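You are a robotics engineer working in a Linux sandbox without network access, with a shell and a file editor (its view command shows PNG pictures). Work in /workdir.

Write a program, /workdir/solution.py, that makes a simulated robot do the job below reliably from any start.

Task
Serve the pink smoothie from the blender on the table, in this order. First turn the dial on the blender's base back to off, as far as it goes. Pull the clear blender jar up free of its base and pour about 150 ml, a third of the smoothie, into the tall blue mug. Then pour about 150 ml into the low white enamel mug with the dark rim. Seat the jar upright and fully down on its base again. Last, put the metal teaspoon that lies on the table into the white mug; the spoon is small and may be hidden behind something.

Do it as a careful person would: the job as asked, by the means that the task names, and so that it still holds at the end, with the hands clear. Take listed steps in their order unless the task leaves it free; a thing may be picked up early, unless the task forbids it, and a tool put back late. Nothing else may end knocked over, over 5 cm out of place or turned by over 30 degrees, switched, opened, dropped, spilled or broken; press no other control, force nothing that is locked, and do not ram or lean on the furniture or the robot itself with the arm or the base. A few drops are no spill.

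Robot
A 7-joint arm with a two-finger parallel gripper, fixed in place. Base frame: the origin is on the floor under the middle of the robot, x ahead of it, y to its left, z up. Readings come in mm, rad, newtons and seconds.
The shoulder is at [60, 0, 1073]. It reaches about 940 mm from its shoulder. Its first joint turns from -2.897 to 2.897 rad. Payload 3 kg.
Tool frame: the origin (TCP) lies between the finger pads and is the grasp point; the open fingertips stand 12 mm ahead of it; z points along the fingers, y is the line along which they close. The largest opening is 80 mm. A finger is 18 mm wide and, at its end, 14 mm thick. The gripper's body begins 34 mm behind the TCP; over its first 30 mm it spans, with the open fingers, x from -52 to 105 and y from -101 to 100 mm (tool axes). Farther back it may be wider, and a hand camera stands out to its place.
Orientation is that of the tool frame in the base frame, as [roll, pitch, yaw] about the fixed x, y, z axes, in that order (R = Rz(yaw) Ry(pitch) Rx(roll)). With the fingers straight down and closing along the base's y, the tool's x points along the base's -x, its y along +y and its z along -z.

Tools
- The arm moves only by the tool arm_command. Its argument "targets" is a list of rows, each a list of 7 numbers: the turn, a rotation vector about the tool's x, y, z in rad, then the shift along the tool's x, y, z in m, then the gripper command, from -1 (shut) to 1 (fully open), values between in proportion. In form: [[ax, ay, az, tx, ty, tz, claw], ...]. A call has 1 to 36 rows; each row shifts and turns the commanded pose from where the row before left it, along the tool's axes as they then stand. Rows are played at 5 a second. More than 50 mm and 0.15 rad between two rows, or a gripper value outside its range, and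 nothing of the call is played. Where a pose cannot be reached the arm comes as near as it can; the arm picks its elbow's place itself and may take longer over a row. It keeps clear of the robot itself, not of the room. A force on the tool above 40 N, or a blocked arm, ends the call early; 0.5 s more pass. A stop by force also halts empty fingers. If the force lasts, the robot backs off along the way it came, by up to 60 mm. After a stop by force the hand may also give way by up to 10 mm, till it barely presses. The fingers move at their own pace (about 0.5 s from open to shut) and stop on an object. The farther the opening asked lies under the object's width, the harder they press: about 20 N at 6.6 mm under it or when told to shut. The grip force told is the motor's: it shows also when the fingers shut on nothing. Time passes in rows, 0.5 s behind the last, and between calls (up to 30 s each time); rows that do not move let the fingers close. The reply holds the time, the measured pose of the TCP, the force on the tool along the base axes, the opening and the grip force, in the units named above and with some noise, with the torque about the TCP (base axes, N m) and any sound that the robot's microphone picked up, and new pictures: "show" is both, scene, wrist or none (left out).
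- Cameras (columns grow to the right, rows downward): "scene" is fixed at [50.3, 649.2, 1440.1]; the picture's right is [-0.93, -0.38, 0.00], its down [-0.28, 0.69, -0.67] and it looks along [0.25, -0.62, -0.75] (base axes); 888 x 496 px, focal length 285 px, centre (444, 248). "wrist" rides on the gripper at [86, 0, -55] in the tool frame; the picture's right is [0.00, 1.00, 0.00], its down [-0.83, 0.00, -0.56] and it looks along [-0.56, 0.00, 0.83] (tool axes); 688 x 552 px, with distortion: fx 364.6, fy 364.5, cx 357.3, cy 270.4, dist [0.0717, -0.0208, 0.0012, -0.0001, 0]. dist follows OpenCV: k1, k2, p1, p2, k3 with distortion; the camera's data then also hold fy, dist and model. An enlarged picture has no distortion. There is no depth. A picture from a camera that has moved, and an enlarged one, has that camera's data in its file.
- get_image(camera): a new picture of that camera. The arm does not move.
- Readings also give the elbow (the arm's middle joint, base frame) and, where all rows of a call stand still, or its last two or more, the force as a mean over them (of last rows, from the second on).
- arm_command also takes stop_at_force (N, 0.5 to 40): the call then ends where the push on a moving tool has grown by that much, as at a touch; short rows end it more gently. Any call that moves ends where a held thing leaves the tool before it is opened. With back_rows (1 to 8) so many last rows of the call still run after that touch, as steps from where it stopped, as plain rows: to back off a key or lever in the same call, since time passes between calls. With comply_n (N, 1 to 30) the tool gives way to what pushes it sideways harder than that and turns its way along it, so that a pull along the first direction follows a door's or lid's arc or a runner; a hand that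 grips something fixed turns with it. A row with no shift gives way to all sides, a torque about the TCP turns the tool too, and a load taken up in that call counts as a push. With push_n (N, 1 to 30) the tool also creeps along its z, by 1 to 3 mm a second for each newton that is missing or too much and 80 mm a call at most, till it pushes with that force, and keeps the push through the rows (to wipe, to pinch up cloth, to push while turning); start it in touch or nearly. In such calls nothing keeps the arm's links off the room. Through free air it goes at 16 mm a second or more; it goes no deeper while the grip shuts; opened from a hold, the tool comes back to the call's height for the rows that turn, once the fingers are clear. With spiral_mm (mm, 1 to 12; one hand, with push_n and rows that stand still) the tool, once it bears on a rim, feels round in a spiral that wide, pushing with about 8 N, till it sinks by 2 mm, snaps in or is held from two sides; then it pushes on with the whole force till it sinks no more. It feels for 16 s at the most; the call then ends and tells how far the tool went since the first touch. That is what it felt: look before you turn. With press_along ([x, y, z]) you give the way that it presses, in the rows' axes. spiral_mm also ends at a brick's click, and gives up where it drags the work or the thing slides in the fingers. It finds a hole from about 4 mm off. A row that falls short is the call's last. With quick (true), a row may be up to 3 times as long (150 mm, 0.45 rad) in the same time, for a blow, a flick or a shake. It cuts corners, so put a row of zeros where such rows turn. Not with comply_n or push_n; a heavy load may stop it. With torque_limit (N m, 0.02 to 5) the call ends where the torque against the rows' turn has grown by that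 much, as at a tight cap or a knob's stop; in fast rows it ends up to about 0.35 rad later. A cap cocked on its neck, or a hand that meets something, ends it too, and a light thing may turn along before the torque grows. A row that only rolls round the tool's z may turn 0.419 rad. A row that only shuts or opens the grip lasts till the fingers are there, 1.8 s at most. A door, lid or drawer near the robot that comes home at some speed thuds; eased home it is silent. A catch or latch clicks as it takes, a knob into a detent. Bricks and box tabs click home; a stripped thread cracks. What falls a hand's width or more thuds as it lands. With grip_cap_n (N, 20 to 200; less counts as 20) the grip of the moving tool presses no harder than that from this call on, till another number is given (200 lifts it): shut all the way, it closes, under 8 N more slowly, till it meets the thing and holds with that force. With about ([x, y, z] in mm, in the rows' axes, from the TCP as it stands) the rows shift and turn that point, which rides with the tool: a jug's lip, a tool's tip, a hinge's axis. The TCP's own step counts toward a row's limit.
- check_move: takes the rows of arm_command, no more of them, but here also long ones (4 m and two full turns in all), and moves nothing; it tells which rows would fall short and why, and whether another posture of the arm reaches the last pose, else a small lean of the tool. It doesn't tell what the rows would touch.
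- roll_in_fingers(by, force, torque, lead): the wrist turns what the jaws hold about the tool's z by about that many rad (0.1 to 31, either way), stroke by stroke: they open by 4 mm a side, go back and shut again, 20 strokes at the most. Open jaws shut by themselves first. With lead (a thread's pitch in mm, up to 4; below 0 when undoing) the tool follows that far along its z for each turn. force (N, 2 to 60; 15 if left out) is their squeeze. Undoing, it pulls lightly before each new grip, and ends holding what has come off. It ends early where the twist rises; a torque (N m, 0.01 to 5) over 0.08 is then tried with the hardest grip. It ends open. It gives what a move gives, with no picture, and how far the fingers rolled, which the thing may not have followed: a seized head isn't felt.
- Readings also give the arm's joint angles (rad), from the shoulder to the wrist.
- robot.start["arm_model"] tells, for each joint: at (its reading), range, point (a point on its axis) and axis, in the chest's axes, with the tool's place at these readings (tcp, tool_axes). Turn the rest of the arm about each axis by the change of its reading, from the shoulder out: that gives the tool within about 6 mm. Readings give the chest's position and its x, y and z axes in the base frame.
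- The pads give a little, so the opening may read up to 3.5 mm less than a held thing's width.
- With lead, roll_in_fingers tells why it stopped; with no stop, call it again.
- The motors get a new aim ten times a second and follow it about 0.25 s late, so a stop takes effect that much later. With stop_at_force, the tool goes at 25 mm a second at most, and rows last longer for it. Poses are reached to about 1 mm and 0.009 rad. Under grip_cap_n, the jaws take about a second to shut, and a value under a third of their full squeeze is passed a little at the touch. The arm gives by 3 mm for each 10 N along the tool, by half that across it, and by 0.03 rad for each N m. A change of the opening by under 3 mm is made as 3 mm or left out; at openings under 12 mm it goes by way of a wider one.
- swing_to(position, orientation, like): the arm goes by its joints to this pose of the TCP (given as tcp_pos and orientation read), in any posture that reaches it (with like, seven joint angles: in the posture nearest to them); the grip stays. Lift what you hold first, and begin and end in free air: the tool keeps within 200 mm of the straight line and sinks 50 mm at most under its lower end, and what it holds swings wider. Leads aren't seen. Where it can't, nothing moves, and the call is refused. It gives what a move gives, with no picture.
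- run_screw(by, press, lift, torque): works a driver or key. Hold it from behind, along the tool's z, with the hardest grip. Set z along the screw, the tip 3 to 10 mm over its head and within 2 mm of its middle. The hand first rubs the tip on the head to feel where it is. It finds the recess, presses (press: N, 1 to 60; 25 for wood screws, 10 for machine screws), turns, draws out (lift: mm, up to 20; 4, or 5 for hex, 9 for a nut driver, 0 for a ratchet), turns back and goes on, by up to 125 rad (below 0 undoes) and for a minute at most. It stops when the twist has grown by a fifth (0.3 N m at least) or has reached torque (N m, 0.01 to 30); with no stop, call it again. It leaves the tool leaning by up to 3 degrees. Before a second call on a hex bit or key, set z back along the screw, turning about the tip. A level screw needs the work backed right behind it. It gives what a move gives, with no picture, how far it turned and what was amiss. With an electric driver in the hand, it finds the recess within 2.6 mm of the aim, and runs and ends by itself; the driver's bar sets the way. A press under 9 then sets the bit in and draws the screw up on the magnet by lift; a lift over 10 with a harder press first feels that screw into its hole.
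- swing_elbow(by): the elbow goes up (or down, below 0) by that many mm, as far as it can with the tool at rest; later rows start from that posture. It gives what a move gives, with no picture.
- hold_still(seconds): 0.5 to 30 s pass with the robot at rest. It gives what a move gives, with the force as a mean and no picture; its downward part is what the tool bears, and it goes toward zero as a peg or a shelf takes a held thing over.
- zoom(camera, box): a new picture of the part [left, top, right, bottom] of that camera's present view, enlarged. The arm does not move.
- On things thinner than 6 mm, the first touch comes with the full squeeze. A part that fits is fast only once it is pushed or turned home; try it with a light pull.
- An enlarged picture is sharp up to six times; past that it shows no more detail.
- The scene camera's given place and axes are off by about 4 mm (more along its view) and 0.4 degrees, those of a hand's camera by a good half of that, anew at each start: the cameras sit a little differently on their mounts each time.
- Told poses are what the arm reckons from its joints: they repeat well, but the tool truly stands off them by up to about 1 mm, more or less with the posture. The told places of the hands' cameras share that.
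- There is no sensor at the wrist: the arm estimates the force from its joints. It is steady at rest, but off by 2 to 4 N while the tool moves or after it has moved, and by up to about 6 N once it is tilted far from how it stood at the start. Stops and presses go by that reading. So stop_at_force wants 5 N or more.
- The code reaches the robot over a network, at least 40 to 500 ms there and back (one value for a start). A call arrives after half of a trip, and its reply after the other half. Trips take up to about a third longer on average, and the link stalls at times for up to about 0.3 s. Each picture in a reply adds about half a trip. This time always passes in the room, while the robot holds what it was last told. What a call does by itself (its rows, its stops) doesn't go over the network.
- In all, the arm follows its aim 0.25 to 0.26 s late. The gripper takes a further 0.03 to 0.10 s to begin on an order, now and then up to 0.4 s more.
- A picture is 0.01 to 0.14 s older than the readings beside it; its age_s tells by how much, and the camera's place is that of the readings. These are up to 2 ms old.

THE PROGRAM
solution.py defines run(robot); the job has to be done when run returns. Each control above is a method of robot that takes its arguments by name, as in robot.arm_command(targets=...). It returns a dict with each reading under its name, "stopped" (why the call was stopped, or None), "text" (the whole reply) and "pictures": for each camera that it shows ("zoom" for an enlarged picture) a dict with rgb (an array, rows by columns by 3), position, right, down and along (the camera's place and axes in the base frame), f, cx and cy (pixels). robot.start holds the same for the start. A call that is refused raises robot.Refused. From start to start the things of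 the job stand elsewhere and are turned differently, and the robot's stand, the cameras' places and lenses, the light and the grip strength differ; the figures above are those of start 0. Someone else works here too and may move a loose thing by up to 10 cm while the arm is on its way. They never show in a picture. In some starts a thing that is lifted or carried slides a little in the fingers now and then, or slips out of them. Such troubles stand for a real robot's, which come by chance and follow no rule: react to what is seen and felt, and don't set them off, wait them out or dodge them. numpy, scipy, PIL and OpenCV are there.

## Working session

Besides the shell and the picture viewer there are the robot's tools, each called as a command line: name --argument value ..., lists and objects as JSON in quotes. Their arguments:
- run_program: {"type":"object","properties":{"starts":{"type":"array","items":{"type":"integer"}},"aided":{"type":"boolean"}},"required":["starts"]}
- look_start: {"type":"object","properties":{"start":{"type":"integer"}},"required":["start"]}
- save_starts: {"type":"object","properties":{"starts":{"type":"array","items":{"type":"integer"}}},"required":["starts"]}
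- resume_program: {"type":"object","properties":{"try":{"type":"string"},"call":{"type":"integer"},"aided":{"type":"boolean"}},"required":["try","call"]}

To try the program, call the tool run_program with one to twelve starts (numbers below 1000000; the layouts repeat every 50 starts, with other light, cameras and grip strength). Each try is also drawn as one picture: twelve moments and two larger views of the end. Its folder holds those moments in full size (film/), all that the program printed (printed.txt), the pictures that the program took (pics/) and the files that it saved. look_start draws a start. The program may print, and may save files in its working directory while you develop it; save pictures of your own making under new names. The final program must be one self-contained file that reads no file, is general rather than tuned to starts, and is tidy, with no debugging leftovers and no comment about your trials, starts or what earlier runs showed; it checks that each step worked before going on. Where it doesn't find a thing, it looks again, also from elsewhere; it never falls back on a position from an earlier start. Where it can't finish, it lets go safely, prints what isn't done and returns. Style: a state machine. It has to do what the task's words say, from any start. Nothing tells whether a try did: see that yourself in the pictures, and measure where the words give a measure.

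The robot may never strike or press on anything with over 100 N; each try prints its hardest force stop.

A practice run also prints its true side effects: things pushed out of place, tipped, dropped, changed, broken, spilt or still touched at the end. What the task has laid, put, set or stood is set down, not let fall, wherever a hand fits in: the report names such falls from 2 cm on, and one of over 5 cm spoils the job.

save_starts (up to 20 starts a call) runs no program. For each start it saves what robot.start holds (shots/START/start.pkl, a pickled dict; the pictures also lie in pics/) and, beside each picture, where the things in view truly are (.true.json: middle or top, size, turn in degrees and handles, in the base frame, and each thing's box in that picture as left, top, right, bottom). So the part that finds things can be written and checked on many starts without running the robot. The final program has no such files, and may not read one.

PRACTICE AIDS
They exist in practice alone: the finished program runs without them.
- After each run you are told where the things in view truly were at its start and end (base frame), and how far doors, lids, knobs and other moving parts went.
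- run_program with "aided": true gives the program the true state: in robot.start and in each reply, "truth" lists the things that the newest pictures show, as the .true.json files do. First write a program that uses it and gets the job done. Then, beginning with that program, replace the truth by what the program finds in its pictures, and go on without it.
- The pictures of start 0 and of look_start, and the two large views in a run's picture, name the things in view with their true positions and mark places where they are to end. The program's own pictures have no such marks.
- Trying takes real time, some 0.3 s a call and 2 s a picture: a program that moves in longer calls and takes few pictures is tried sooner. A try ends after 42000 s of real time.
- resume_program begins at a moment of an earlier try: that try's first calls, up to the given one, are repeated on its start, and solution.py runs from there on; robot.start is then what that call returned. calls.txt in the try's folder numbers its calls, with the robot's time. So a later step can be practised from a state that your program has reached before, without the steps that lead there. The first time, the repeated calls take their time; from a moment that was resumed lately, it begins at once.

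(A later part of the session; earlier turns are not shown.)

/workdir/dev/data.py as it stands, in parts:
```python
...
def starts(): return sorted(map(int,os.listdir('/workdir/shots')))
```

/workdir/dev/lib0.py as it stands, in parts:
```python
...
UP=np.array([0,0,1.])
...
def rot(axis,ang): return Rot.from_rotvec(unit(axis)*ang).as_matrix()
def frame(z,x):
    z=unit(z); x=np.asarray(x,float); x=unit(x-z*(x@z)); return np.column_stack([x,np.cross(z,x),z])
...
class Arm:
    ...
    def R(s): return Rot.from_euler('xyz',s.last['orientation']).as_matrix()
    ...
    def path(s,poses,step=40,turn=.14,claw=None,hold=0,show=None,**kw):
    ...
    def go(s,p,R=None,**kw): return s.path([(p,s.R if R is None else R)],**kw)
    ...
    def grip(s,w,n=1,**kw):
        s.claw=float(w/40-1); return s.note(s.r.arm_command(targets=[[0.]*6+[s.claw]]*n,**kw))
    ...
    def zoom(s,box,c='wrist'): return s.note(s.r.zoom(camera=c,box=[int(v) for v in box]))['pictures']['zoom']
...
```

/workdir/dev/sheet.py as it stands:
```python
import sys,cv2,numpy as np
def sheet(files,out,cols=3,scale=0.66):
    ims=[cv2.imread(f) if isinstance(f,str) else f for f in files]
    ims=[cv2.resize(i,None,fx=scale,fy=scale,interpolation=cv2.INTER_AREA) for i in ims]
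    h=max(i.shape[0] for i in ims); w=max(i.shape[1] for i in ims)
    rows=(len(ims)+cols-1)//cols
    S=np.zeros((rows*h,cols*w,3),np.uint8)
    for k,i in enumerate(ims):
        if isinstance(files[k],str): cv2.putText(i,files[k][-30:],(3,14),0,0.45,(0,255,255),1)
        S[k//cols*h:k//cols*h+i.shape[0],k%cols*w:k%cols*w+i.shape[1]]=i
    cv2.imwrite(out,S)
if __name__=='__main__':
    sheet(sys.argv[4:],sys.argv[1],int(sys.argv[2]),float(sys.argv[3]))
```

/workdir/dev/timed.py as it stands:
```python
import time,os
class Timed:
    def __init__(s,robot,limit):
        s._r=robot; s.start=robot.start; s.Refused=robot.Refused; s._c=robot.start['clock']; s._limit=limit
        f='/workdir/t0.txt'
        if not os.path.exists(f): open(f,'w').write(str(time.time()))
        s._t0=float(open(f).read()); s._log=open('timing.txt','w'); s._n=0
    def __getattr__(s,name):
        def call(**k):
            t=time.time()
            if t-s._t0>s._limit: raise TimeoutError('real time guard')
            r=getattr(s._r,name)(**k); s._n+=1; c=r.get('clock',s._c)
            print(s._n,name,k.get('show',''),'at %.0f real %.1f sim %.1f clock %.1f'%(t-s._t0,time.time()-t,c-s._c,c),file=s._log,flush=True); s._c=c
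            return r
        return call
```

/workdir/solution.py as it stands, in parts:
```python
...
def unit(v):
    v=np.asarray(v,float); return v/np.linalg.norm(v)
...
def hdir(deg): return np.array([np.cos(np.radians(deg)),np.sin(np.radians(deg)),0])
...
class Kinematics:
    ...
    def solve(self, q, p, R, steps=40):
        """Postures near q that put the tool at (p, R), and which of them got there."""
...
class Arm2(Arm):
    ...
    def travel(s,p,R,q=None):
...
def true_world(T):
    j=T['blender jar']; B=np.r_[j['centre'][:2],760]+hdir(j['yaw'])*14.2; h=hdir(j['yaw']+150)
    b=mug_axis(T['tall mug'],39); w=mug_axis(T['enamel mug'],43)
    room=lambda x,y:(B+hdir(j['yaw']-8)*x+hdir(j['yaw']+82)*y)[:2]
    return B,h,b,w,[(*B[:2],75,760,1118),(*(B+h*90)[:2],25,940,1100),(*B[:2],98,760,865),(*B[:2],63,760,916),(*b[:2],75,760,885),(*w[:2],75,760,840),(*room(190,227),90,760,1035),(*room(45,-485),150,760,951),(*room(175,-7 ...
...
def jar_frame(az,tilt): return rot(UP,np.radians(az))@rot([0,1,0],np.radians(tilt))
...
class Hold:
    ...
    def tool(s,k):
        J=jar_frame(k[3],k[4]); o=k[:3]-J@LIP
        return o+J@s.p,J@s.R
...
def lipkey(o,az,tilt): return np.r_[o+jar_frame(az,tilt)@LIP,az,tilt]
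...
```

View /tmp/a.jpg

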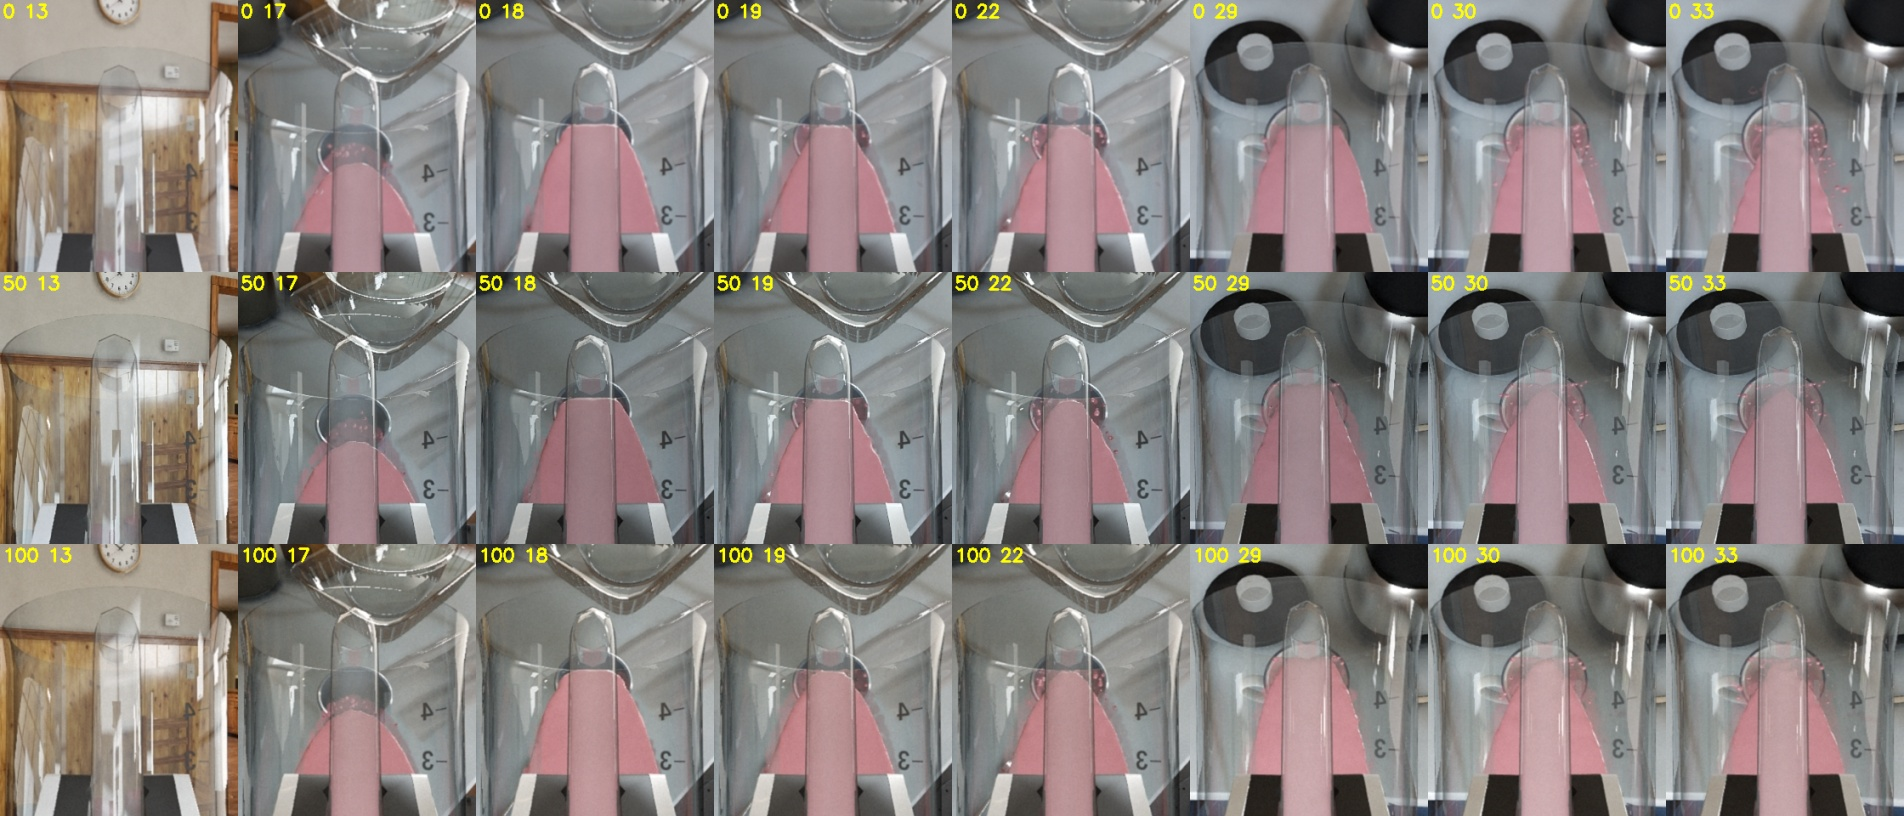

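```bash
cd /workdir; cat >> dev/timed.py <<'E'
def which(robot,starts):
    return starts[[k for k in starts if abs(k-robot.start['joint angles'][0])<.004][0]]
def true_tilt(j):
    ts=np.radians(np.arange(j['tilt']-.5,j['tilt']+.51,.05)); c=np.array(j['centre']); hd=np.array(j['handles'][0]); f,t=j['foot_top_z']
    e=((223.3*np.cos(ts)+177*np.sin(ts)-(t-f))/.41)**2+((-90*np.sin(ts)-15.5*np.cos(ts)-((f+t)/2-hd[2]))/.36)**2
    w=np.exp(-(e-e.min())/2); return np.degrees(ts@w/w.sum())
E
cat > dev/e10.py <<'E'
def run(robot):
    zg=which(robot,{1.002:1006,.705:998,1.077:990}); print('zg',zg)
    a=Arm2(robot); B,h,b,w,a.cyl=true_world(a.truth)
    b0=25
    H=Hold(b0,zg); k0=lipkey(B+UP*135,-22,0); G,R=H.tool(k0)
    q,_=a.K.solve(np.array([[1.6,0.85,-0.3,1.73,-1.6,1.9,-0.73]]),G+h*100+UP*60,frame(-h,UP))
    a.travel(None,None,q[0])
    def jar(tag,show='wrist',rows=1):
        a.grip((a.claw+1)*40,rows,show=show); j=a.truth['blender jar']; l=a.last
        x=a.R[:,0]; z=a.R[:,2]; el=np.degrees(np.arctan2(z[2],x[2]))
        print(tag,'t',l['clock'],'F',l['wrist_force'],'w',l['grip_width'],'tilt',j['tilt'],'rel %.1f'%(el+true_tilt(j)),'handle in tool',((np.array(j['handles'][0])-a.p)@a.R).round(1),'foot',j['foot_top_z'],'c',j['centre'],flush=True)
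    a.go(G+h*50,R,step=20,claw=0)
    a.go(G,R,step=10,hold=1)
    a.grip(0,2); jar('shut')
    E=B+UP*135-h*48
    def pivot(t): return E+h*t*.45+jar_frame(-22,t)@(H.p-[48,0,0])
    for t in (10,20,28,34,40,46):
        a.go(pivot(t),R,step=5); jar(t)
    a.go(a.p+UP*40,R,step=6); jar('lifted'); top=a.p
    sc=robot.start['pictures']['scene']; d=a.p-sc['position']; u=np.array([sc['cx'],sc['cy']])+sc['f']*np.array([d@sc['right'],d@sc['down']])/(d@sc['along']); a.zoom([u[0]-90,u[1]-50,u[0]+90,u[1]+50],'scene')
    a.go(a.p+UP*80,R,step=20)
    for d in (10,20):
        a.go(a.p,R@rot([0,1,0],-np.radians(d)),turn=.03); jar(('down',d))
    a.go(a.p,R,turn=.05); jar('back'); a.go(top,R,step=20)
    a.go(pivot(46),R,step=10,stop_at_force=15); jar('low')
    for t in (34,20,8,0):
        a.go(pivot(t),R,step=5,stop_at_force=15); jar(t)
    a.grip(50,2); a.go(G+h*70+UP*20,R,step=20); jar('free')
E
python3 -c "
import sys; sys.path.insert(0,'dev')
from lib0 import *
print(frame([1,0,0],UP)@rot([0,1,0],-.2))"
cat dev/{lib0,skin,kin,plan0,jar0,timed,e10}.py > solution.py
```

```text
[[ 0.19866933  0.          0.98006658]
 [ 0.         -1.          0.        ]
 [ 0.98006658  0.         -0.19866933]]
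```

run_program --starts '[0,50,100]' --aided true

```text
start 0: the program ran to its end; ended at 57 s after 42 calls; force stops 0; side effects: spilled 429 ml or g; napkin ring was pushed out of place; napkin ring was pushed out of place; clear bag was pushed out of place; something was spilt; picture: runs/014_start0/film.png
truly, at the start (base frame, mm): blender dial middle [502.0, 413.0, 821.0], turned to 60.0 degrees (shut 0.0, open 60.0); blender jar middle [476.0, 498.0, 1006.0], turned 8.0 degrees; tall mug middle [325.0, 295.0, 823.0], turned 169.0 degrees; enamel mug middle [322.0, 652.0, 800.0], turned 88.0 degrees; coffee spoon middle [341.0, 433.0, 767.0], turned -81.0 degrees
truly, at the end (base frame, mm): blender dial middle [502.0, 413.0, 821.0], turned to 60.0 degrees (shut 0.0, open 60.0); blender jar middle [620.0, 448.0, 837.0], turned -24.0 degrees; tall mug middle [325.0, 295.0, 823.0], turned 169.0 degrees; blender seat top [490.0, 500.0, 895.0], turned 8.0 degrees; coffee spoon middle [341.0, 433.0, 767.0], turned -81.0 degrees; cordless blender middle [490.0, 500.0, 838.0], turned 8.0 degrees; blender lid middle [485.0, 710.0, 777.0], turned 0.0 degrees; white cap middle [685.0, 715.0, 1029.0], turned 20.0 degrees; gallon jug middle [680.0, 727.0, 891.0], turned 20.0 degrees; lid middle [765.0, 515.0, 988.0], turned 50.0 degrees
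truly, parts that move: blender dial turns from 0 (shut) to 60 (open) degrees: 60 at the start, 60 to 60 on the way, 60 at the end
, -2.6] w 16.0 tilt 32 rel 57.4 handle in tool [ 9.   0.4 12.5] foot [869.0, 1178.0] c [529.0, 477.0, 1024.0]
40 t 22.4 F [-11.7, 3.2, 2.9] w 16.0 tilt 38 rel 62.0 handle in tool [ 6.8  0.1 14.5] foot [865.0, 1180.0] c [537.0, 473.0, 1023.0]
46 t 24.8 F [-17.3, 4.4, 12.7] w 16.0 tilt 41 rel 64.6 handle in tool [ 4.3 -0.2 16. ] foot [866.0, 1183.0] c [553.0, 467.0, 1024.0]
lifted t 27.6 F [-1.9, 0.6, -9.9] w 16.0 tilt 47 rel 73.8 handle in tool [-1.9 -0.2 21.1] foot [890.0, 1208.0] c [556.0, 464.0, 1049.0]
('down', 10) t 32.1 F [-3.5, 1.5, -9.3] w 16.0 tilt 59 rel 73.5 handle in tool [-2.6  0.4 20.1] foot [961.0, 1270.0] c [541.0, 472.0, 1116.0]
('down', 20) t 34.8 F [-3.9, 0.8, -7.7] w 16.0 tilt 69 rel 73.3 handle in tool [-2.3  0.1 20.1] foot [962.0, 1254.0] c [526.0, 478.0, 1108.0]
back t 37.8 F [-4.5, 0.6, -8.5] w 16.0 tilt 49 rel 73.5 handle in tool [-2.1  0.2 21.1] foot [967.0, 1285.0] c [553.0, 466.0, 1126.0]
STOP stopped in row 4: the force on the tool changed by as much as was asked; the commanded pose now lies on the row's line, as far along as the tool got
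low t 42.5 F [-5.8, 1.8, -3.7] w 16.0 tilt 50 rel 74.3 handle in tool [-2.7 -0.3 20.8] foot [858.0, 1176.0] c [551.0, 468.0, 1017.0]
STOP stopped in row 6: the force on the tool changed by as much as was asked; the commanded pose now lies on the row's line, as far along as the tool got
34 t 45.1 F [-2.7, -1.1, -4.2] w 16.0 tilt 47 rel 73.4 handle in tool [-2.4 -0.3 20.8] foot [858.0, 1177.0] c [543.0, 471.0, 1018.0]
STOP stopped in row 5: the force on the tool changed by as much as was asked; the commanded pose now lies on the row's line, as far along as the tool got
20 t 47.5 F [-2.6, -0.1, -4.0] w 16.0 tilt 44 rel 71.7 handle in tool [-1.5  0.2 20.3] foot [860.0, 1179.0] c [535.0, 474.0, 1019.0]
STOP stopped in row 5: the force on the tool changed by as much as was asked; the commanded pose now lies on the row's line, as far along as the tool got
8 t 49.9 F [-1.4, -2.3, -4.5] w 16.0 tilt 42 rel 70.2 handle in tool [-1.4 -0.2 20.5] foot [861.0, 1180.0] c [529.0, 476.0, 1020.0]
STOP stopped in row 4: the force on the tool changed by as much as was asked; the commanded pose now lies on the row's line, as far along as the tool got
0 t 52.1 F [-3.1, -0.9, -3.6] w 16.0 tilt 41 rel 70.5 handle in tool [-1.2 -0.4 20.1] foot [862.0, 1180.0] c [524.0, 478.0, 1021.0]
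free t 56.8 F [-4.1, 0.1, 0.5] w 49.9 tilt 85 rel 109.0 handle in tool [-219.6    9.5  247.3] foot [713.0, 960.0] c [620.0, 448.0, 837.0]

start 50: the program ran to its end; ended at 56 s after 42 calls; force stops 0; side effects: none; picture: runs/014_start50/film.png
truly, at the start (base frame, mm): blender dial middle [502.0, 413.0, 821.0], turned to 60.0 degrees (shut 0.0, open 60.0); blender jar middle [476.0, 498.0, 1006.0], turned 8.0 degrees; tall mug middle [325.0, 295.0, 823.0], turned 169.0 degrees; enamel mug middle [322.0, 652.0, 800.0], turned 88.0 degrees; coffee spoon middle [341.0, 433.0, 767.0], turned -81.0 degrees
truly, at the end (base frame, mm): blender dial middle [502.0, 413.0, 821.0], turned to 60.0 degrees (shut 0.0, open 60.0); blender jar middle [491.0, 490.0, 1019.0], turned 9.0 degrees; tall mug middle [325.0, 295.0, 823.0], turned 169.0 degrees; blender seat top [490.0, 500.0, 895.0], turned 8.0 degrees; coffee spoon middle [341.0, 433.0, 767.0], turned -81.0 degrees; cordless blender middle [490.0, 500.0, 838.0], turned 8.0 degrees; blender lid middle [485.0, 710.0, 777.0], turned 0.0 degrees; white cap middle [685.0, 715.0, 1029.0], turned 20.0 degrees; gallon jug middle [680.0, 727.0, 891.0], turned 20.0 degrees; napkin ring middle [639.0, 425.0, 777.0], turned 0.0 degrees; clear bag middle [665.0, 425.0, 808.0]; lid middle [765.0, 515.0, 988.0], turned 50.0 degrees
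truly, parts that move: blender dial turns from 0 (shut) to 60 (open) degrees: 60 at the start, 60 to 60 on the way, 60 at the end
021.0]
28 t 16.8 F [2.7, -1.1, -9.0] w 16.0 tilt 27 rel 52.7 handle in tool [15.3  0.4 19. ] foot [872.0, 1174.0] c [519.0, 481.0, 1023.0]
34 t 18.9 F [0.2, 1.3, -5.2] w 16.0 tilt 33 rel 58.6 handle in tool [12.9  0.3 21.2] foot [868.0, 1179.0] c [530.0, 476.0, 1023.0]
40 t 21.1 F [-2.0, 0.5, 0.0] w 16.0 tilt 39 rel 64.0 handle in tool [ 9.8  0.5 22.5] foot [863.0, 1180.0] c [539.0, 473.0, 1022.0]
46 t 23.3 F [-9.7, 3.2, 9.2] w 16.0 tilt 46 rel 69.6 handle in tool [ 8.1 -0.5 24.3] foot [860.0, 1178.0] c [547.0, 471.0, 1019.0]
lifted t 26.2 F [3.0, -1.4, -13.1] w 16.0 tilt 44 rel 69.3 handle in tool [ 7.2  0.2 24.3] foot [895.0, 1214.0] c [552.0, 468.0, 1055.0]
('down', 10) t 30.5 F [2.3, -1.2, -13.0] w 16.0 tilt 55 rel 69.5 handle in tool [ 7.9 -0.4 24. ] foot [965.0, 1279.0] c [540.0, 472.0, 1122.0]
('down', 20) t 33.1 F [3.3, -2.0, -12.8] w 16.0 tilt 65 rel 69.5 handle in tool [ 7.8  0.3 24. ] foot [962.0, 1263.0] c [529.0, 478.0, 1112.0]
back t 36.6 F [2.1, -1.6, -13.2] w 16.0 tilt 45 rel 69.0 handle in tool [ 7.8 -0.1 24.4] foot [974.0, 1293.0] c [550.0, 468.0, 1134.0]
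low t 41.4 F [0.1, 0.5, 2.0] w 16.0 tilt 44 rel 68.8 handle in tool [ 7.4  0.3 24.6] foot [863.0, 1182.0] c [549.0, 469.0, 1022.0]
STOP stopped in row 7: the force on the tool changed by as much as was asked; the commanded pose now lies on the row's line, as far along as the tool got
34 t 44.2 F [4.0, -1.1, -3.2] w 16.0 tilt 41 rel 68.1 handle in tool [ 8.4 -0.1 23.9] foot [862.0, 1180.0] c [536.0, 475.0, 1021.0]
STOP stopped in row 6: the force on the tool changed by as much as was asked; the commanded pose now lies on the row's line, as far along as the tool got
20 t 46.8 F [3.1, -1.3, -6.5] w 16.0 tilt 36 rel 65.2 handle in tool [ 9.   0.1 24. ] foot [866.0, 1180.0] c [526.0, 479.0, 1023.0]
STOP stopped in row 5: the force on the tool changed by as much as was asked; the commanded pose now lies on the row's line, as far along as the tool got
8 t 49.2 F [2.0, -0.3, -9.8] w 16.0 tilt 31 rel 61.0 handle in tool [10.5  0.2 22.9] foot [869.0, 1178.0] c [517.0, 482.0, 1023.0]
STOP stopped in row 4: the force on the tool changed by as much as was asked; the commanded pose now lies on the row's line, as far along as the tool got
0 t 51.4 F [4.1, -0.8, -8.1] w 16.0 tilt 30 rel 61.7 handle in tool [11.3  0.2 23.1] foot [870.0, 1177.0] c [514.0, 483.0, 1023.0]
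free t 56.1 F [3.1, -1.9, -3.0] w 49.8 tilt 16 rel 41.7 handle in tool [ -1.3   2.3 103.7] foot [881.0, 1158.0] c [491.0, 490.0, 1019.0]

start 100: the program ran to its end; ended at 60 s after 42 calls; force stops 0; side effects: table spice tipped; napkin ring tipped; napkin ring tipped; spilled 424 ml or g; napkin ring was pushed out of place; napkin ring was pushed out of place; picture: runs/014_start100/film.png
truly, at the start (base frame, mm): blender dial middle [502.0, 413.0, 821.0], turned to 60.0 degrees (shut 0.0, open 60.0); blender jar middle [476.0, 498.0, 1006.0], turned 8.0 degrees; tall mug middle [325.0, 295.0, 823.0], turned 169.0 degrees; enamel mug middle [322.0, 652.0, 800.0], turned 88.0 degrees; coffee spoon middle [341.0, 433.0, 767.0], turned -81.0 degrees; cordless blender middle [490.0, 500.0, 838.0], turned 8.0 degrees
truly, at the end (base frame, mm): blender dial middle [502.0, 413.0, 821.0], turned to 60.0 degrees (shut 0.0, open 60.0); blender jar middle [611.0, 237.0, 812.0], turned 98.0 degrees; tall mug middle [325.0, 295.0, 823.0], turned 169.0 degrees; enamel mug middle [322.0, 652.0, 800.0], turned 88.0 degrees; blender seat top [490.0, 500.0, 895.0], turned 8.0 degrees; cordless blender middle [490.0, 500.0, 838.0], turned 8.0 degrees; blender lid middle [485.0, 710.0, 777.0], turned 0.0 degrees; white cap middle [685.0, 715.0, 1029.0], turned 20.0 degrees; gallon jug middle [680.0, 727.0, 891.0], turned 20.0 degrees; blender paddle middle [520.0, 245.0, 817.0], turned to 0.2 degrees (shut 0.0, open 360.0); lid middle [765.0, 515.0, 988.0], turned 50.0 degrees
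truly, parts that move: blender dial turns from 0 (shut) to 60 (open) degrees: 60 at the start, 60 to 60 on the way, 60 at the end; blender paddle turns from 0 (shut) to 360 (open) degrees: 0 at the start, 0 to 0.2 on the way, 0.2 at the end
7 F [-0.9, 1.5, -1.0] w 16.0 tilt 33 rel 58.7 handle in tool [17.8 -0.1 29.1] foot [868.0, 1179.0] c [530.0, 476.0, 1023.0]
40 t 23.2 F [-3.0, 3.6, 0.5] w 16.0 tilt 39 rel 63.6 handle in tool [14.2 -0.1 30. ] foot [864.0, 1180.0] c [539.0, 473.0, 1022.0]
46 t 25.6 F [-6.4, 5.6, 10.0] w 16.0 tilt 46 rel 70.3 handle in tool [10.3  0.2 31.8] foot [860.0, 1179.0] c [548.0, 470.0, 1019.0]
lifted t 28.7 F [1.2, 3.2, -9.8] w 16.0 tilt 60 rel 84.9 handle in tool [-0.5  0.3 33.2] foot [880.0, 1188.0] c [536.0, 474.0, 1034.0]
('down', 10) t 33.3 F [1.3, 3.2, -9.8] w 16.0 tilt 71 rel 85.6 handle in tool [-1.1  0.1 33.4] foot [959.0, 1248.0] c [523.0, 481.0, 1104.0]
('down', 20) t 36.2 F [0.7, 4.0, -7.4] w 16.0 tilt 81 rel 85.6 handle in tool [-1.   0.2 33.7] foot [967.0, 1228.0] c [508.0, 486.0, 1097.0]
back t 39.3 F [-0.5, 3.2, -8.4] w 16.0 tilt 61 rel 85.4 handle in tool [-1.2  0.2 33.7] foot [960.0, 1267.0] c [535.0, 474.0, 1114.0]
STOP stopped in row 4: the force on the tool changed by as much as was asked; the commanded pose now lies on the row's line, as far along as the tool got
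low t 44.3 F [-0.4, 1.3, -3.9] w 16.0 tilt 61 rel 85.5 handle in tool [-0.8  0.1 33.7] foot [851.0, 1159.0] c [535.0, 474.0, 1005.0]
STOP stopped in row 4: the force on the tool changed by as much as was asked; the commanded pose now lies on the row's line, as far along as the tool got
34 t 46.8 F [0.8, 1.6, -4.2] w 16.0 tilt 59 rel 84.8 handle in tool [-0.5  0.3 33.7] foot [852.0, 1162.0] c [531.0, 476.0, 1007.0]
STOP stopped in row 4: the force on the tool changed by as much as was asked; the commanded pose now lies on the row's line, as far along as the tool got
20 t 49.3 F [2.0, 3.9, -4.4] w 16.0 tilt 58 rel 85.1 handle in tool [-0.8  0.1 33. ] foot [853.0, 1164.0] c [527.0, 477.0, 1008.0]
STOP stopped in row 4: the force on the tool changed by as much as was asked; the commanded pose now lies on the row's line, as far along as the tool got
8 t 51.7 F [0.3, 2.6, -3.3] w 16.0 tilt 57 rel 85.2 handle in tool [-0.6  0.4 33.5] foot [853.0, 1166.0] c [524.0, 477.0, 1009.0]
STOP stopped in row 4: the force on the tool changed by as much as was asked; the commanded pose now lies on the row's line, as far along as the tool got
0 t 54.2 F [1.6, 1.5, 1.8] w 16.0 tilt 57 rel 85.1 handle in tool [-0.5  0.1 33.6] foot [853.0, 1166.0] c [523.0, 477.0, 1009.0]
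free t 59.8 F [0.8, 2.8, -1.1] w 49.9 tilt 85 rel 109.0 handle in tool [-397.   264.7  294.8] foot [690.0, 934.0] c [611.0, 237.0, 812.0]
```

```bash
cd /workdir
for s in 0 50 100; do head -12 runs/014_start$s/printed.txt | cut -c1-170; mkdir -p keep/014_$s; cp runs/014_start$s/pics/* keep/014_$s; done; ls keep/014_50 | grep png | tr '\n' ' '; python3 dev/sheet.py /tmp/a.jpg 2 0.9 keep/014_*/*zoom.png
```

```text
zg 1006
  swing 2.4 qerr 0.117
  swing 4.7 qerr 0.033
shut t 10.2 F [-3.8, 1.5, 0.7] w 16.0 tilt 0 rel 24.8 handle in tool [15.3 -0.7  5.9] foot [895.0, 1118.0] c [476.0, 498.0, 1006.0]
10 t 12.8 F [-3.2, 0.6, -5.1] w 16.0 tilt 9 rel 34.5 handle in tool [14.5 -0.   8.7] foot [887.0, 1143.0] c [490.0, 492.0, 1015.0]
20 t 15.5 F [-3.5, -0.1, -5.9] w 16.0 tilt 19 rel 44.8 handle in tool [12.7 -0.1 10.2] foot [879.0, 1164.0] c [505.0, 486.0, 1021.0]
28 t 17.9 F [-2.3, 0.4, -6.1] w 16.0 tilt 26 rel 51.4 handle in tool [10.4 -0.4 11.5] foot [873.0, 1174.0] c [518.0, 480.0, 1023.0]
34 t 20.1 F [-3.3, 0.7, -2.6] w 16.0 tilt 32 rel 57.4 handle in tool [ 9.   0.4 12.5] foot [869.0, 1178.0] c [529.0, 477.0, 1024.0]
40 t 22.4 F [-11.7, 3.2, 2.9] w 16.0 tilt 38 rel 62.0 handle in tool [ 6.8  0.1 14.5] foot [865.0, 1180.0] c [537.0, 473.0, 1023.0]
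46 t 24.8 F [-17.3, 4.4, 12.7] w 16.0 tilt 41 rel 64.6 handle in tool [ 4.3 -0.2 16. ] foot [866.0, 1183.0] c [553.0, 467.0, 1024.0]
lifted t 27.6 F [-1.9, 0.6, -9.9] w 16.0 tilt 47 rel 73.8 handle in tool [-1.9 -0.2 21.1] foot [890.0, 1208.0] c [556.0, 464.0, 1049.0]
('down', 10) t 32.1 F [-3.5, 1.5, -9.3] w 16.0 tilt 59 rel 73.5 handle in tool [-2.6  0.4 20.1] foot [961.0, 1270.0] c [541.0, 472.0, 1116.0]
zg 998
  swing 2.2 qerr 0.167
  swing 3.9 qerr 0.029
shut t 9.2 F [1.7, -0.8, -2.3] w 15.8 tilt 0 rel 25.0 handle in tool [23.  -0.2  9.7] foot [895.0, 1118.0] c [476.0, 498.0, 1006.0]
10 t 11.8 F [3.5, -0.2, -8.7] w 15.8 tilt 10 rel 35.5 handle in tool [20.3  0.2 14.5] foot [887.0, 1145.0] c [491.0, 493.0, 1016.0]
20 t 14.4 F [3.2, 0.3, -11.0] w 16.0 tilt 19 rel 44.4 handle in tool [18.2  0.1 17.6] foot [878.0, 1164.0] c [506.0, 485.0, 1021.0]
28 t 16.8 F [2.7, -1.1, -9.0] w 16.0 tilt 27 rel 52.7 handle in tool [15.3  0.4 19. ] foot [872.0, 1174.0] c [519.0, 481.0, 1023.0]
34 t 18.9 F [0.2, 1.3, -5.2] w 16.0 tilt 33 rel 58.6 handle in tool [12.9  0.3 21.2] foot [868.0, 1179.0] c [530.0, 476.0, 1023.0]
40 t 21.1 F [-2.0, 0.5, 0.0] w 16.0 tilt 39 rel 64.0 handle in tool [ 9.8  0.5 22.5] foot [863.0, 1180.0] c [539.0, 473.0, 1022.0]
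46 t 23.3 F [-9.7, 3.2, 9.2] w 16.0 tilt 46 rel 69.6 handle in tool [ 8.1 -0.5 24.3] foot [860.0, 1178.0] c [547.0, 471.0, 1019.0]
lifted t 26.2 F [3.0, -1.4, -13.1] w 16.0 tilt 44 rel 69.3 handle in tool [ 7.2  0.2 24.3] foot [895.0, 1214.0] c [552.0, 468.0, 1055.0]
('down', 10) t 30.5 F [2.3, -1.2, -13.0] w 16.0 tilt 55 rel 69.5 handle in tool [ 7.9 -0.4 24. ] foot [965.0, 1279.0] c [540.0, 472.0, 1122.0]
zg 990
  swing 2.1 qerr 0.051
  swing 4.3 qerr 0.044
shut t 9.9 F [1.3, 2.8, -1.9] w 15.7 tilt 0 rel 24.8 handle in tool [30.4  0.5 13.9] foot [895.0, 1118.0] c [476.0, 498.0, 1006.0]
10 t 12.7 F [2.2, 2.5, -5.9] w 16.0 tilt 10 rel 35.3 handle in tool [27.6 -0.  19.4] foot [886.0, 1146.0] c [491.0, 492.0, 1016.0]
20 t 15.6 F [-1.0, 3.8, -7.2] w 16.0 tilt 20 rel 45.6 handle in tool [23.9  0.1 23.2] foot [878.0, 1165.0] c [506.0, 485.0, 1021.0]
28 t 18.3 F [-2.8, 3.0, -4.3] w 16.0 tilt 28 rel 53.5 handle in tool [20.7  0.6 26.1] foot [872.0, 1175.0] c [519.0, 481.0, 1023.0]
34 t 20.7 F [-0.9, 1.5, -1.0] w 16.0 tilt 33 rel 58.7 handle in tool [17.8 -0.1 29.1] foot [868.0, 1179.0] c [530.0, 476.0, 1023.0]
40 t 23.2 F [-3.0, 3.6, 0.5] w 16.0 tilt 39 rel 63.6 handle in tool [14.2 -0.1 30. ] foot [864.0, 1180.0] c [539.0, 473.0, 1022.0]
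46 t 25.6 F [-6.4, 5.6, 10.0] w 16.0 tilt 46 rel 70.3 handle in tool [10.3  0.2 31.8] foot [860.0, 1179.0] c [548.0, 470.0, 1019.0]
lifted t 28.7 F [1.2, 3.2, -9.8] w 16.0 tilt 60 rel 84.9 handle in tool [-0.5  0.3 33.2] foot [880.0, 1188.0] c [536.0, 474.0, 1034.0]
('down', 10) t 33.3 F [1.3, 3.2, -9.8] w 16.0 tilt 71 rel 85.6 handle in tool [-1.1  0.1 33.4] foot [959.0, 1248.0] c [523.0, 481.0, 1104.0]
000_scene.png 000_wrist.png 007_wrist.png 010_wrist.png 012_wrist.png 014_wrist.png 017_wrist.png 019_wrist.png 022_wrist.png 024_wrist.png 025_zoom.png 029_wrist.png 031_wrist.png 034_wrist.png 038_wrist.png 040_wrist.png 043_wrist.png 045_wrist.png 048_wrist.png 052_wrist.png 
```

View /tmp/a.jpg

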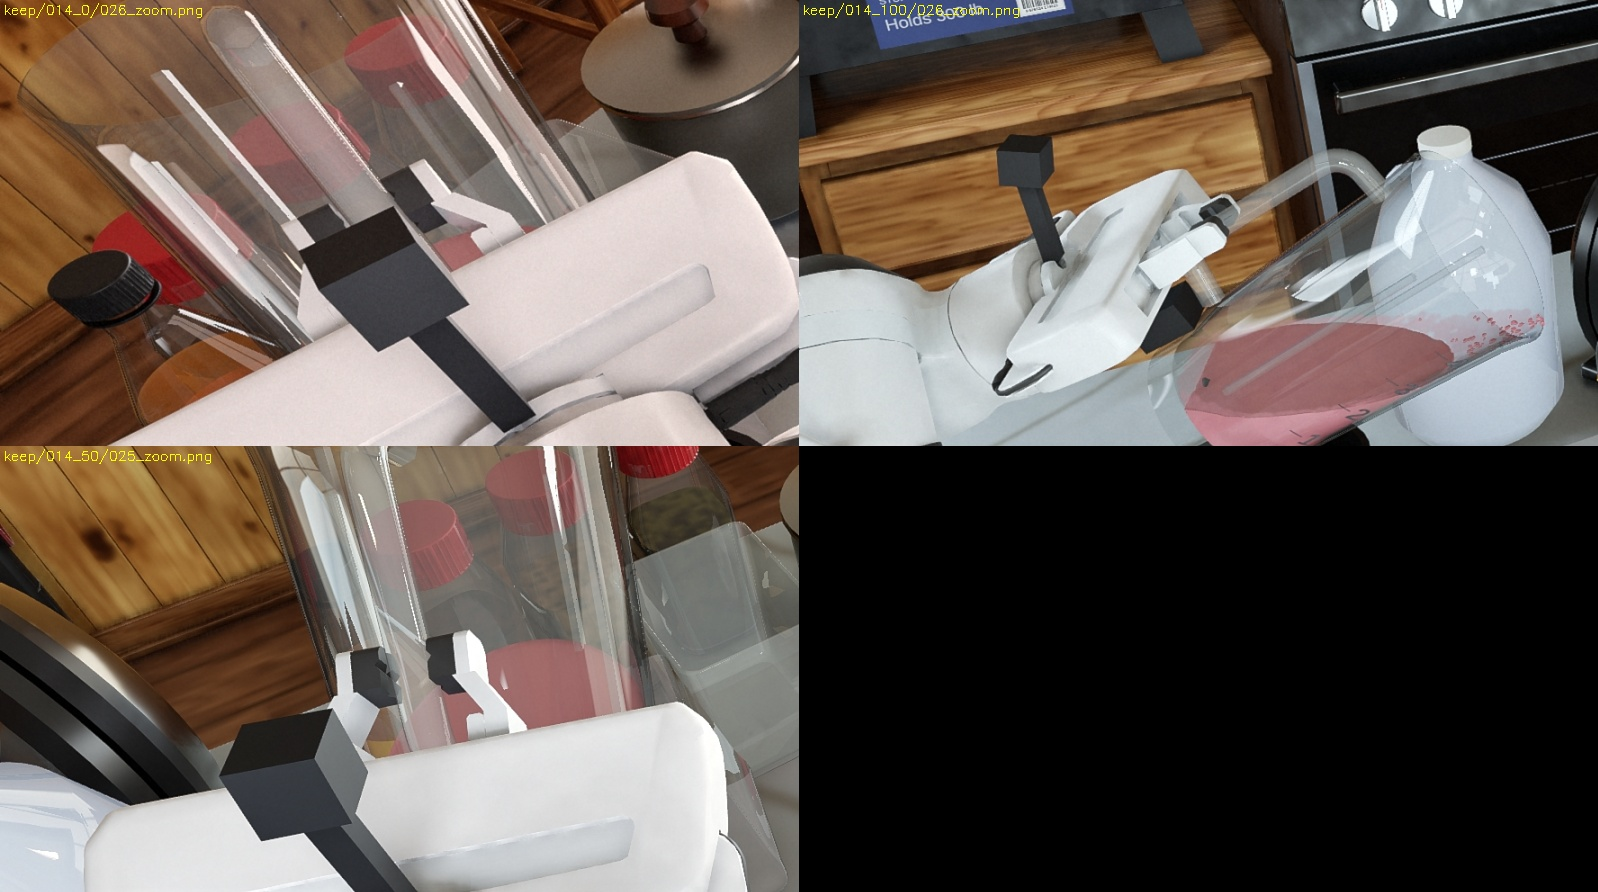

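```bash
cd /workdir; cat > dev/timed.py <<'E'
import time,os
from scipy.optimize import least_squares
def start_no(): return int(os.getcwd().split('start')[-1])
class Timed:
    def __init__(s,robot,limit):
        s._r=robot; s.start=robot.start; s.Refused=robot.Refused; s._c=robot.start['clock']; s._limit=limit
        s._t0=time.time(); s._log=open('timing.txt','w'); s._n=0
    def __getattr__(s,name):
        def call(**k):
            t=time.time()
            if t-s._t0>s._limit: raise TimeoutError('real time guard')
            r=getattr(s._r,name)(**k); s._n+=1; c=r.get('clock',s._c)
            print(s._n,name,k.get('show',''),'at %.0f real %.1f sim %.1f clock %.1f'%(t-s._t0,time.time()-t,c-s._c,c),file=s._log,flush=True); s._c=c
            return r
        return call
def true_jar(j,o0,J0):
    """pose (origin, axes with x away from the handle) of the jar from its truth record"""
    B=rot(UP,np.radians(30))
    def res(x):
        J=Rot.from_rotvec(x[3:]).as_matrix()@J0; o=o0+x[:3]; M=J@B
        c=o+M@[-14.2,0,111.5]; half=np.abs(M[2])@[88.5,74,111.5]
        yaw=np.degrees(np.arctan2(M[1,0],M[0,0]))
        return np.r_[c-j['centre'],o+J@[-103.7,0,127]-j['handles'][0],np.degrees(np.arccos(np.clip(J[2,2],-1,1)))-j['tilt'],
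                     ((yaw-j['yaw']+180)%360-180)*np.hypot(M[0,0],M[1,0]),c[2]-half-j['foot_top_z'][0],c[2]+half-j['foot_top_z'][1],x[3:]*.5]
    r=least_squares(res,np.zeros(6),x_scale=[1,1,1,.01,.01,.01])
    return o0+r.x[:3],Rot.from_rotvec(r.x[3:]).as_matrix()@J0,np.abs(r.fun).max()
def in_hand(o,J,p,R):
    """rel, yaw about the bar, pry (deg), height of the pinch on the bar, bar's offset from the pad centre"""
    u=J[:,2]@R; rel=np.degrees(np.arctan2(u[2],u[0])); pry=np.degrees(np.arcsin(u[1]))
    z=R[:,2]@J; psi=np.degrees(np.arctan2(z[1],z[0])); c=(p+R[:,2]*3-o)@J
    d=(o+J@[-103.7,0,c[2]]-p-R[:,2]*3)@R
    return np.round([rel,psi,pry,c[2],d[2]*u[0]-d[0]*u[2]],1)
E
cat > dev/jar1.py <<'E'
def grip_pose(rel,psi,zg,z0=3):
    R=rot(UP,np.radians(psi))@frame([np.cos(np.radians(rel)),0,np.sin(np.radians(rel))],UP)
    return np.array([-103.7,0,zg])-R[:,2]*z0,R
def tool_at(o,J,hold): return o+J@hold[0],J@hold[1]
def pivot_pose(S,az,t):
    J=jar_frame(az,t); return S+hdir(az)*(48-max(.25*t,25*np.tan(np.radians(t+11))-8.5))*1.0-J@[48,0,0],J
E
cat > dev/e11.py <<'E'
def run(robot):
    robot=Timed(robot,1500)
    try: job(robot)
    except TimeoutError as e: print(e)
def job(robot):
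    a=Arm2(robot); B,h,b,w,a.cyl=true_world(a.truth); S=B+UP*135
    G,R=tool_at(S,jar_frame(-22,0),grip_pose(30,0,170))
    q,_=a.K.solve(np.array([[1.6,0.85,-0.3,1.73,-1.6,1.9,-0.73]]),G+h*100+UP*30,frame(-h,UP))
    a.travel(None,None,q[0])
    def jar(tag,hold,rows=1,say=True):
        a.grip((a.claw+1)*40,rows,show='wrist'); j=a.truth['blender jar']; l=a.last
        J0=a.R@hold[1].T; o,J,e=true_jar(j,a.p-J0@hold[0],J0); t=np.degrees(np.arccos(J[2,2]))
        if say: print(tag,'tilt %.1f'%t,in_hand(o,J,a.p,a.R),'o',(o-S).round(),'e %.1f'%e,'F',l['wrist_force'],l['grip_width'],l['finger_force'],flush=True)
        return o,J,t
    for psi,z0 in ((0,0),(0,3),(35,3)):
        print('== psi',psi,'z0',z0)
        j=a.truth['blender jar']; az=j['yaw']-30; zg=170
        hold=lambda rel:grip_pose(rel,psi,zg,z0)
        G,R=tool_at(S,jar_frame(az,0),hold(28)); back=-unit(R[:,2]*[1,1,0])
        a.go(G+back*50,R,step=20,claw=0); a.go(G,R,step=10,hold=1); a.grip(0,2); jar('shut',hold(28))
        arc=[tool_at(*pivot_pose(S,az,t),hold(28+t)) for t in (4,8,12)]
        a.path(arc,step=5); a.go(a.p+UP*35,step=6); a.go(a.p+UP*60,step=15); o,J,t=jar('lifted',hold(40)); top=(a.p,a.R)
        if t>25: return
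        ax=jar_frame(az,0)[:,1]
        for d in (36,46,52):
            a.go(top[0]+UP*30,rot(ax,np.radians(d))@top[1],turn=.1 if d<40 else .03); o,J,t=jar(d,hold(40),2)
        a.go(*top,turn=.06); o,J,t=jar('back',hold(40))
        H=((a.p-o)@J,J.T@a.R); rel,ps,_,z,_=in_hand(o,J,a.p,a.R)
        o2,J2=pivot_pose(S,az,12)
        a.go(*tool_at(o2+UP*35+h*3,J2,H),step=15); a.go(*tool_at(o2+UP*2+h*3,J2,H),step=10,stop_at_force=15)
        a.path([tool_at(*pivot_pose(S,az,t),grip_pose(rel-12+t,ps,z,z0)) for t in (8,4,0)],step=5,stop_at_force=20)
        o,J,t=jar('seated',hold(28))
        if t>3: return
        a.grip(40,2); a.go(a.p+back*50,step=20,show='wrist')
E
cat dev/{lib0,skin,kin,plan0,jar0,jar1,timed,e11}.py > solution.py; python3 - <<'E'
exec(open('/workdir/solution.py').read())
j={'centre':[187.0,630,927],'tilt':76,'foot_top_z':[790,1064]}
j={'centre':[476.0,498,1006],'tilt':0,'yaw':8,'foot_top_z':[895,1118],'handles':[[394,539,1022]]}
print(true_jar(j,np.array([490,500,895.]),jar_frame(-20,2)))
for t in (0,4,12,22,32): print(pivot_pose(np.zeros(3),0,t)[0])
E
```

```text
(array([490.02883856, 499.99919451, 894.85962937]), array([[ 9.26762665e-01,  3.75647124e-01,  4.47827622e-04],
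       [-3.75647186e-01,  9.26762746e-01,  6.24195519e-05],
       [-3.91582232e-04, -2.26073297e-04,  9.99999898e-01]]), np.float64(0.36603859813146755))
[0. 0. 0.]
[-0.88307441  0.          3.34831074]
[-1.95108484  0.          9.97976116]
[-4.24001485  0.         17.98111648]
[-7.51918577  0.         25.43612468]
```

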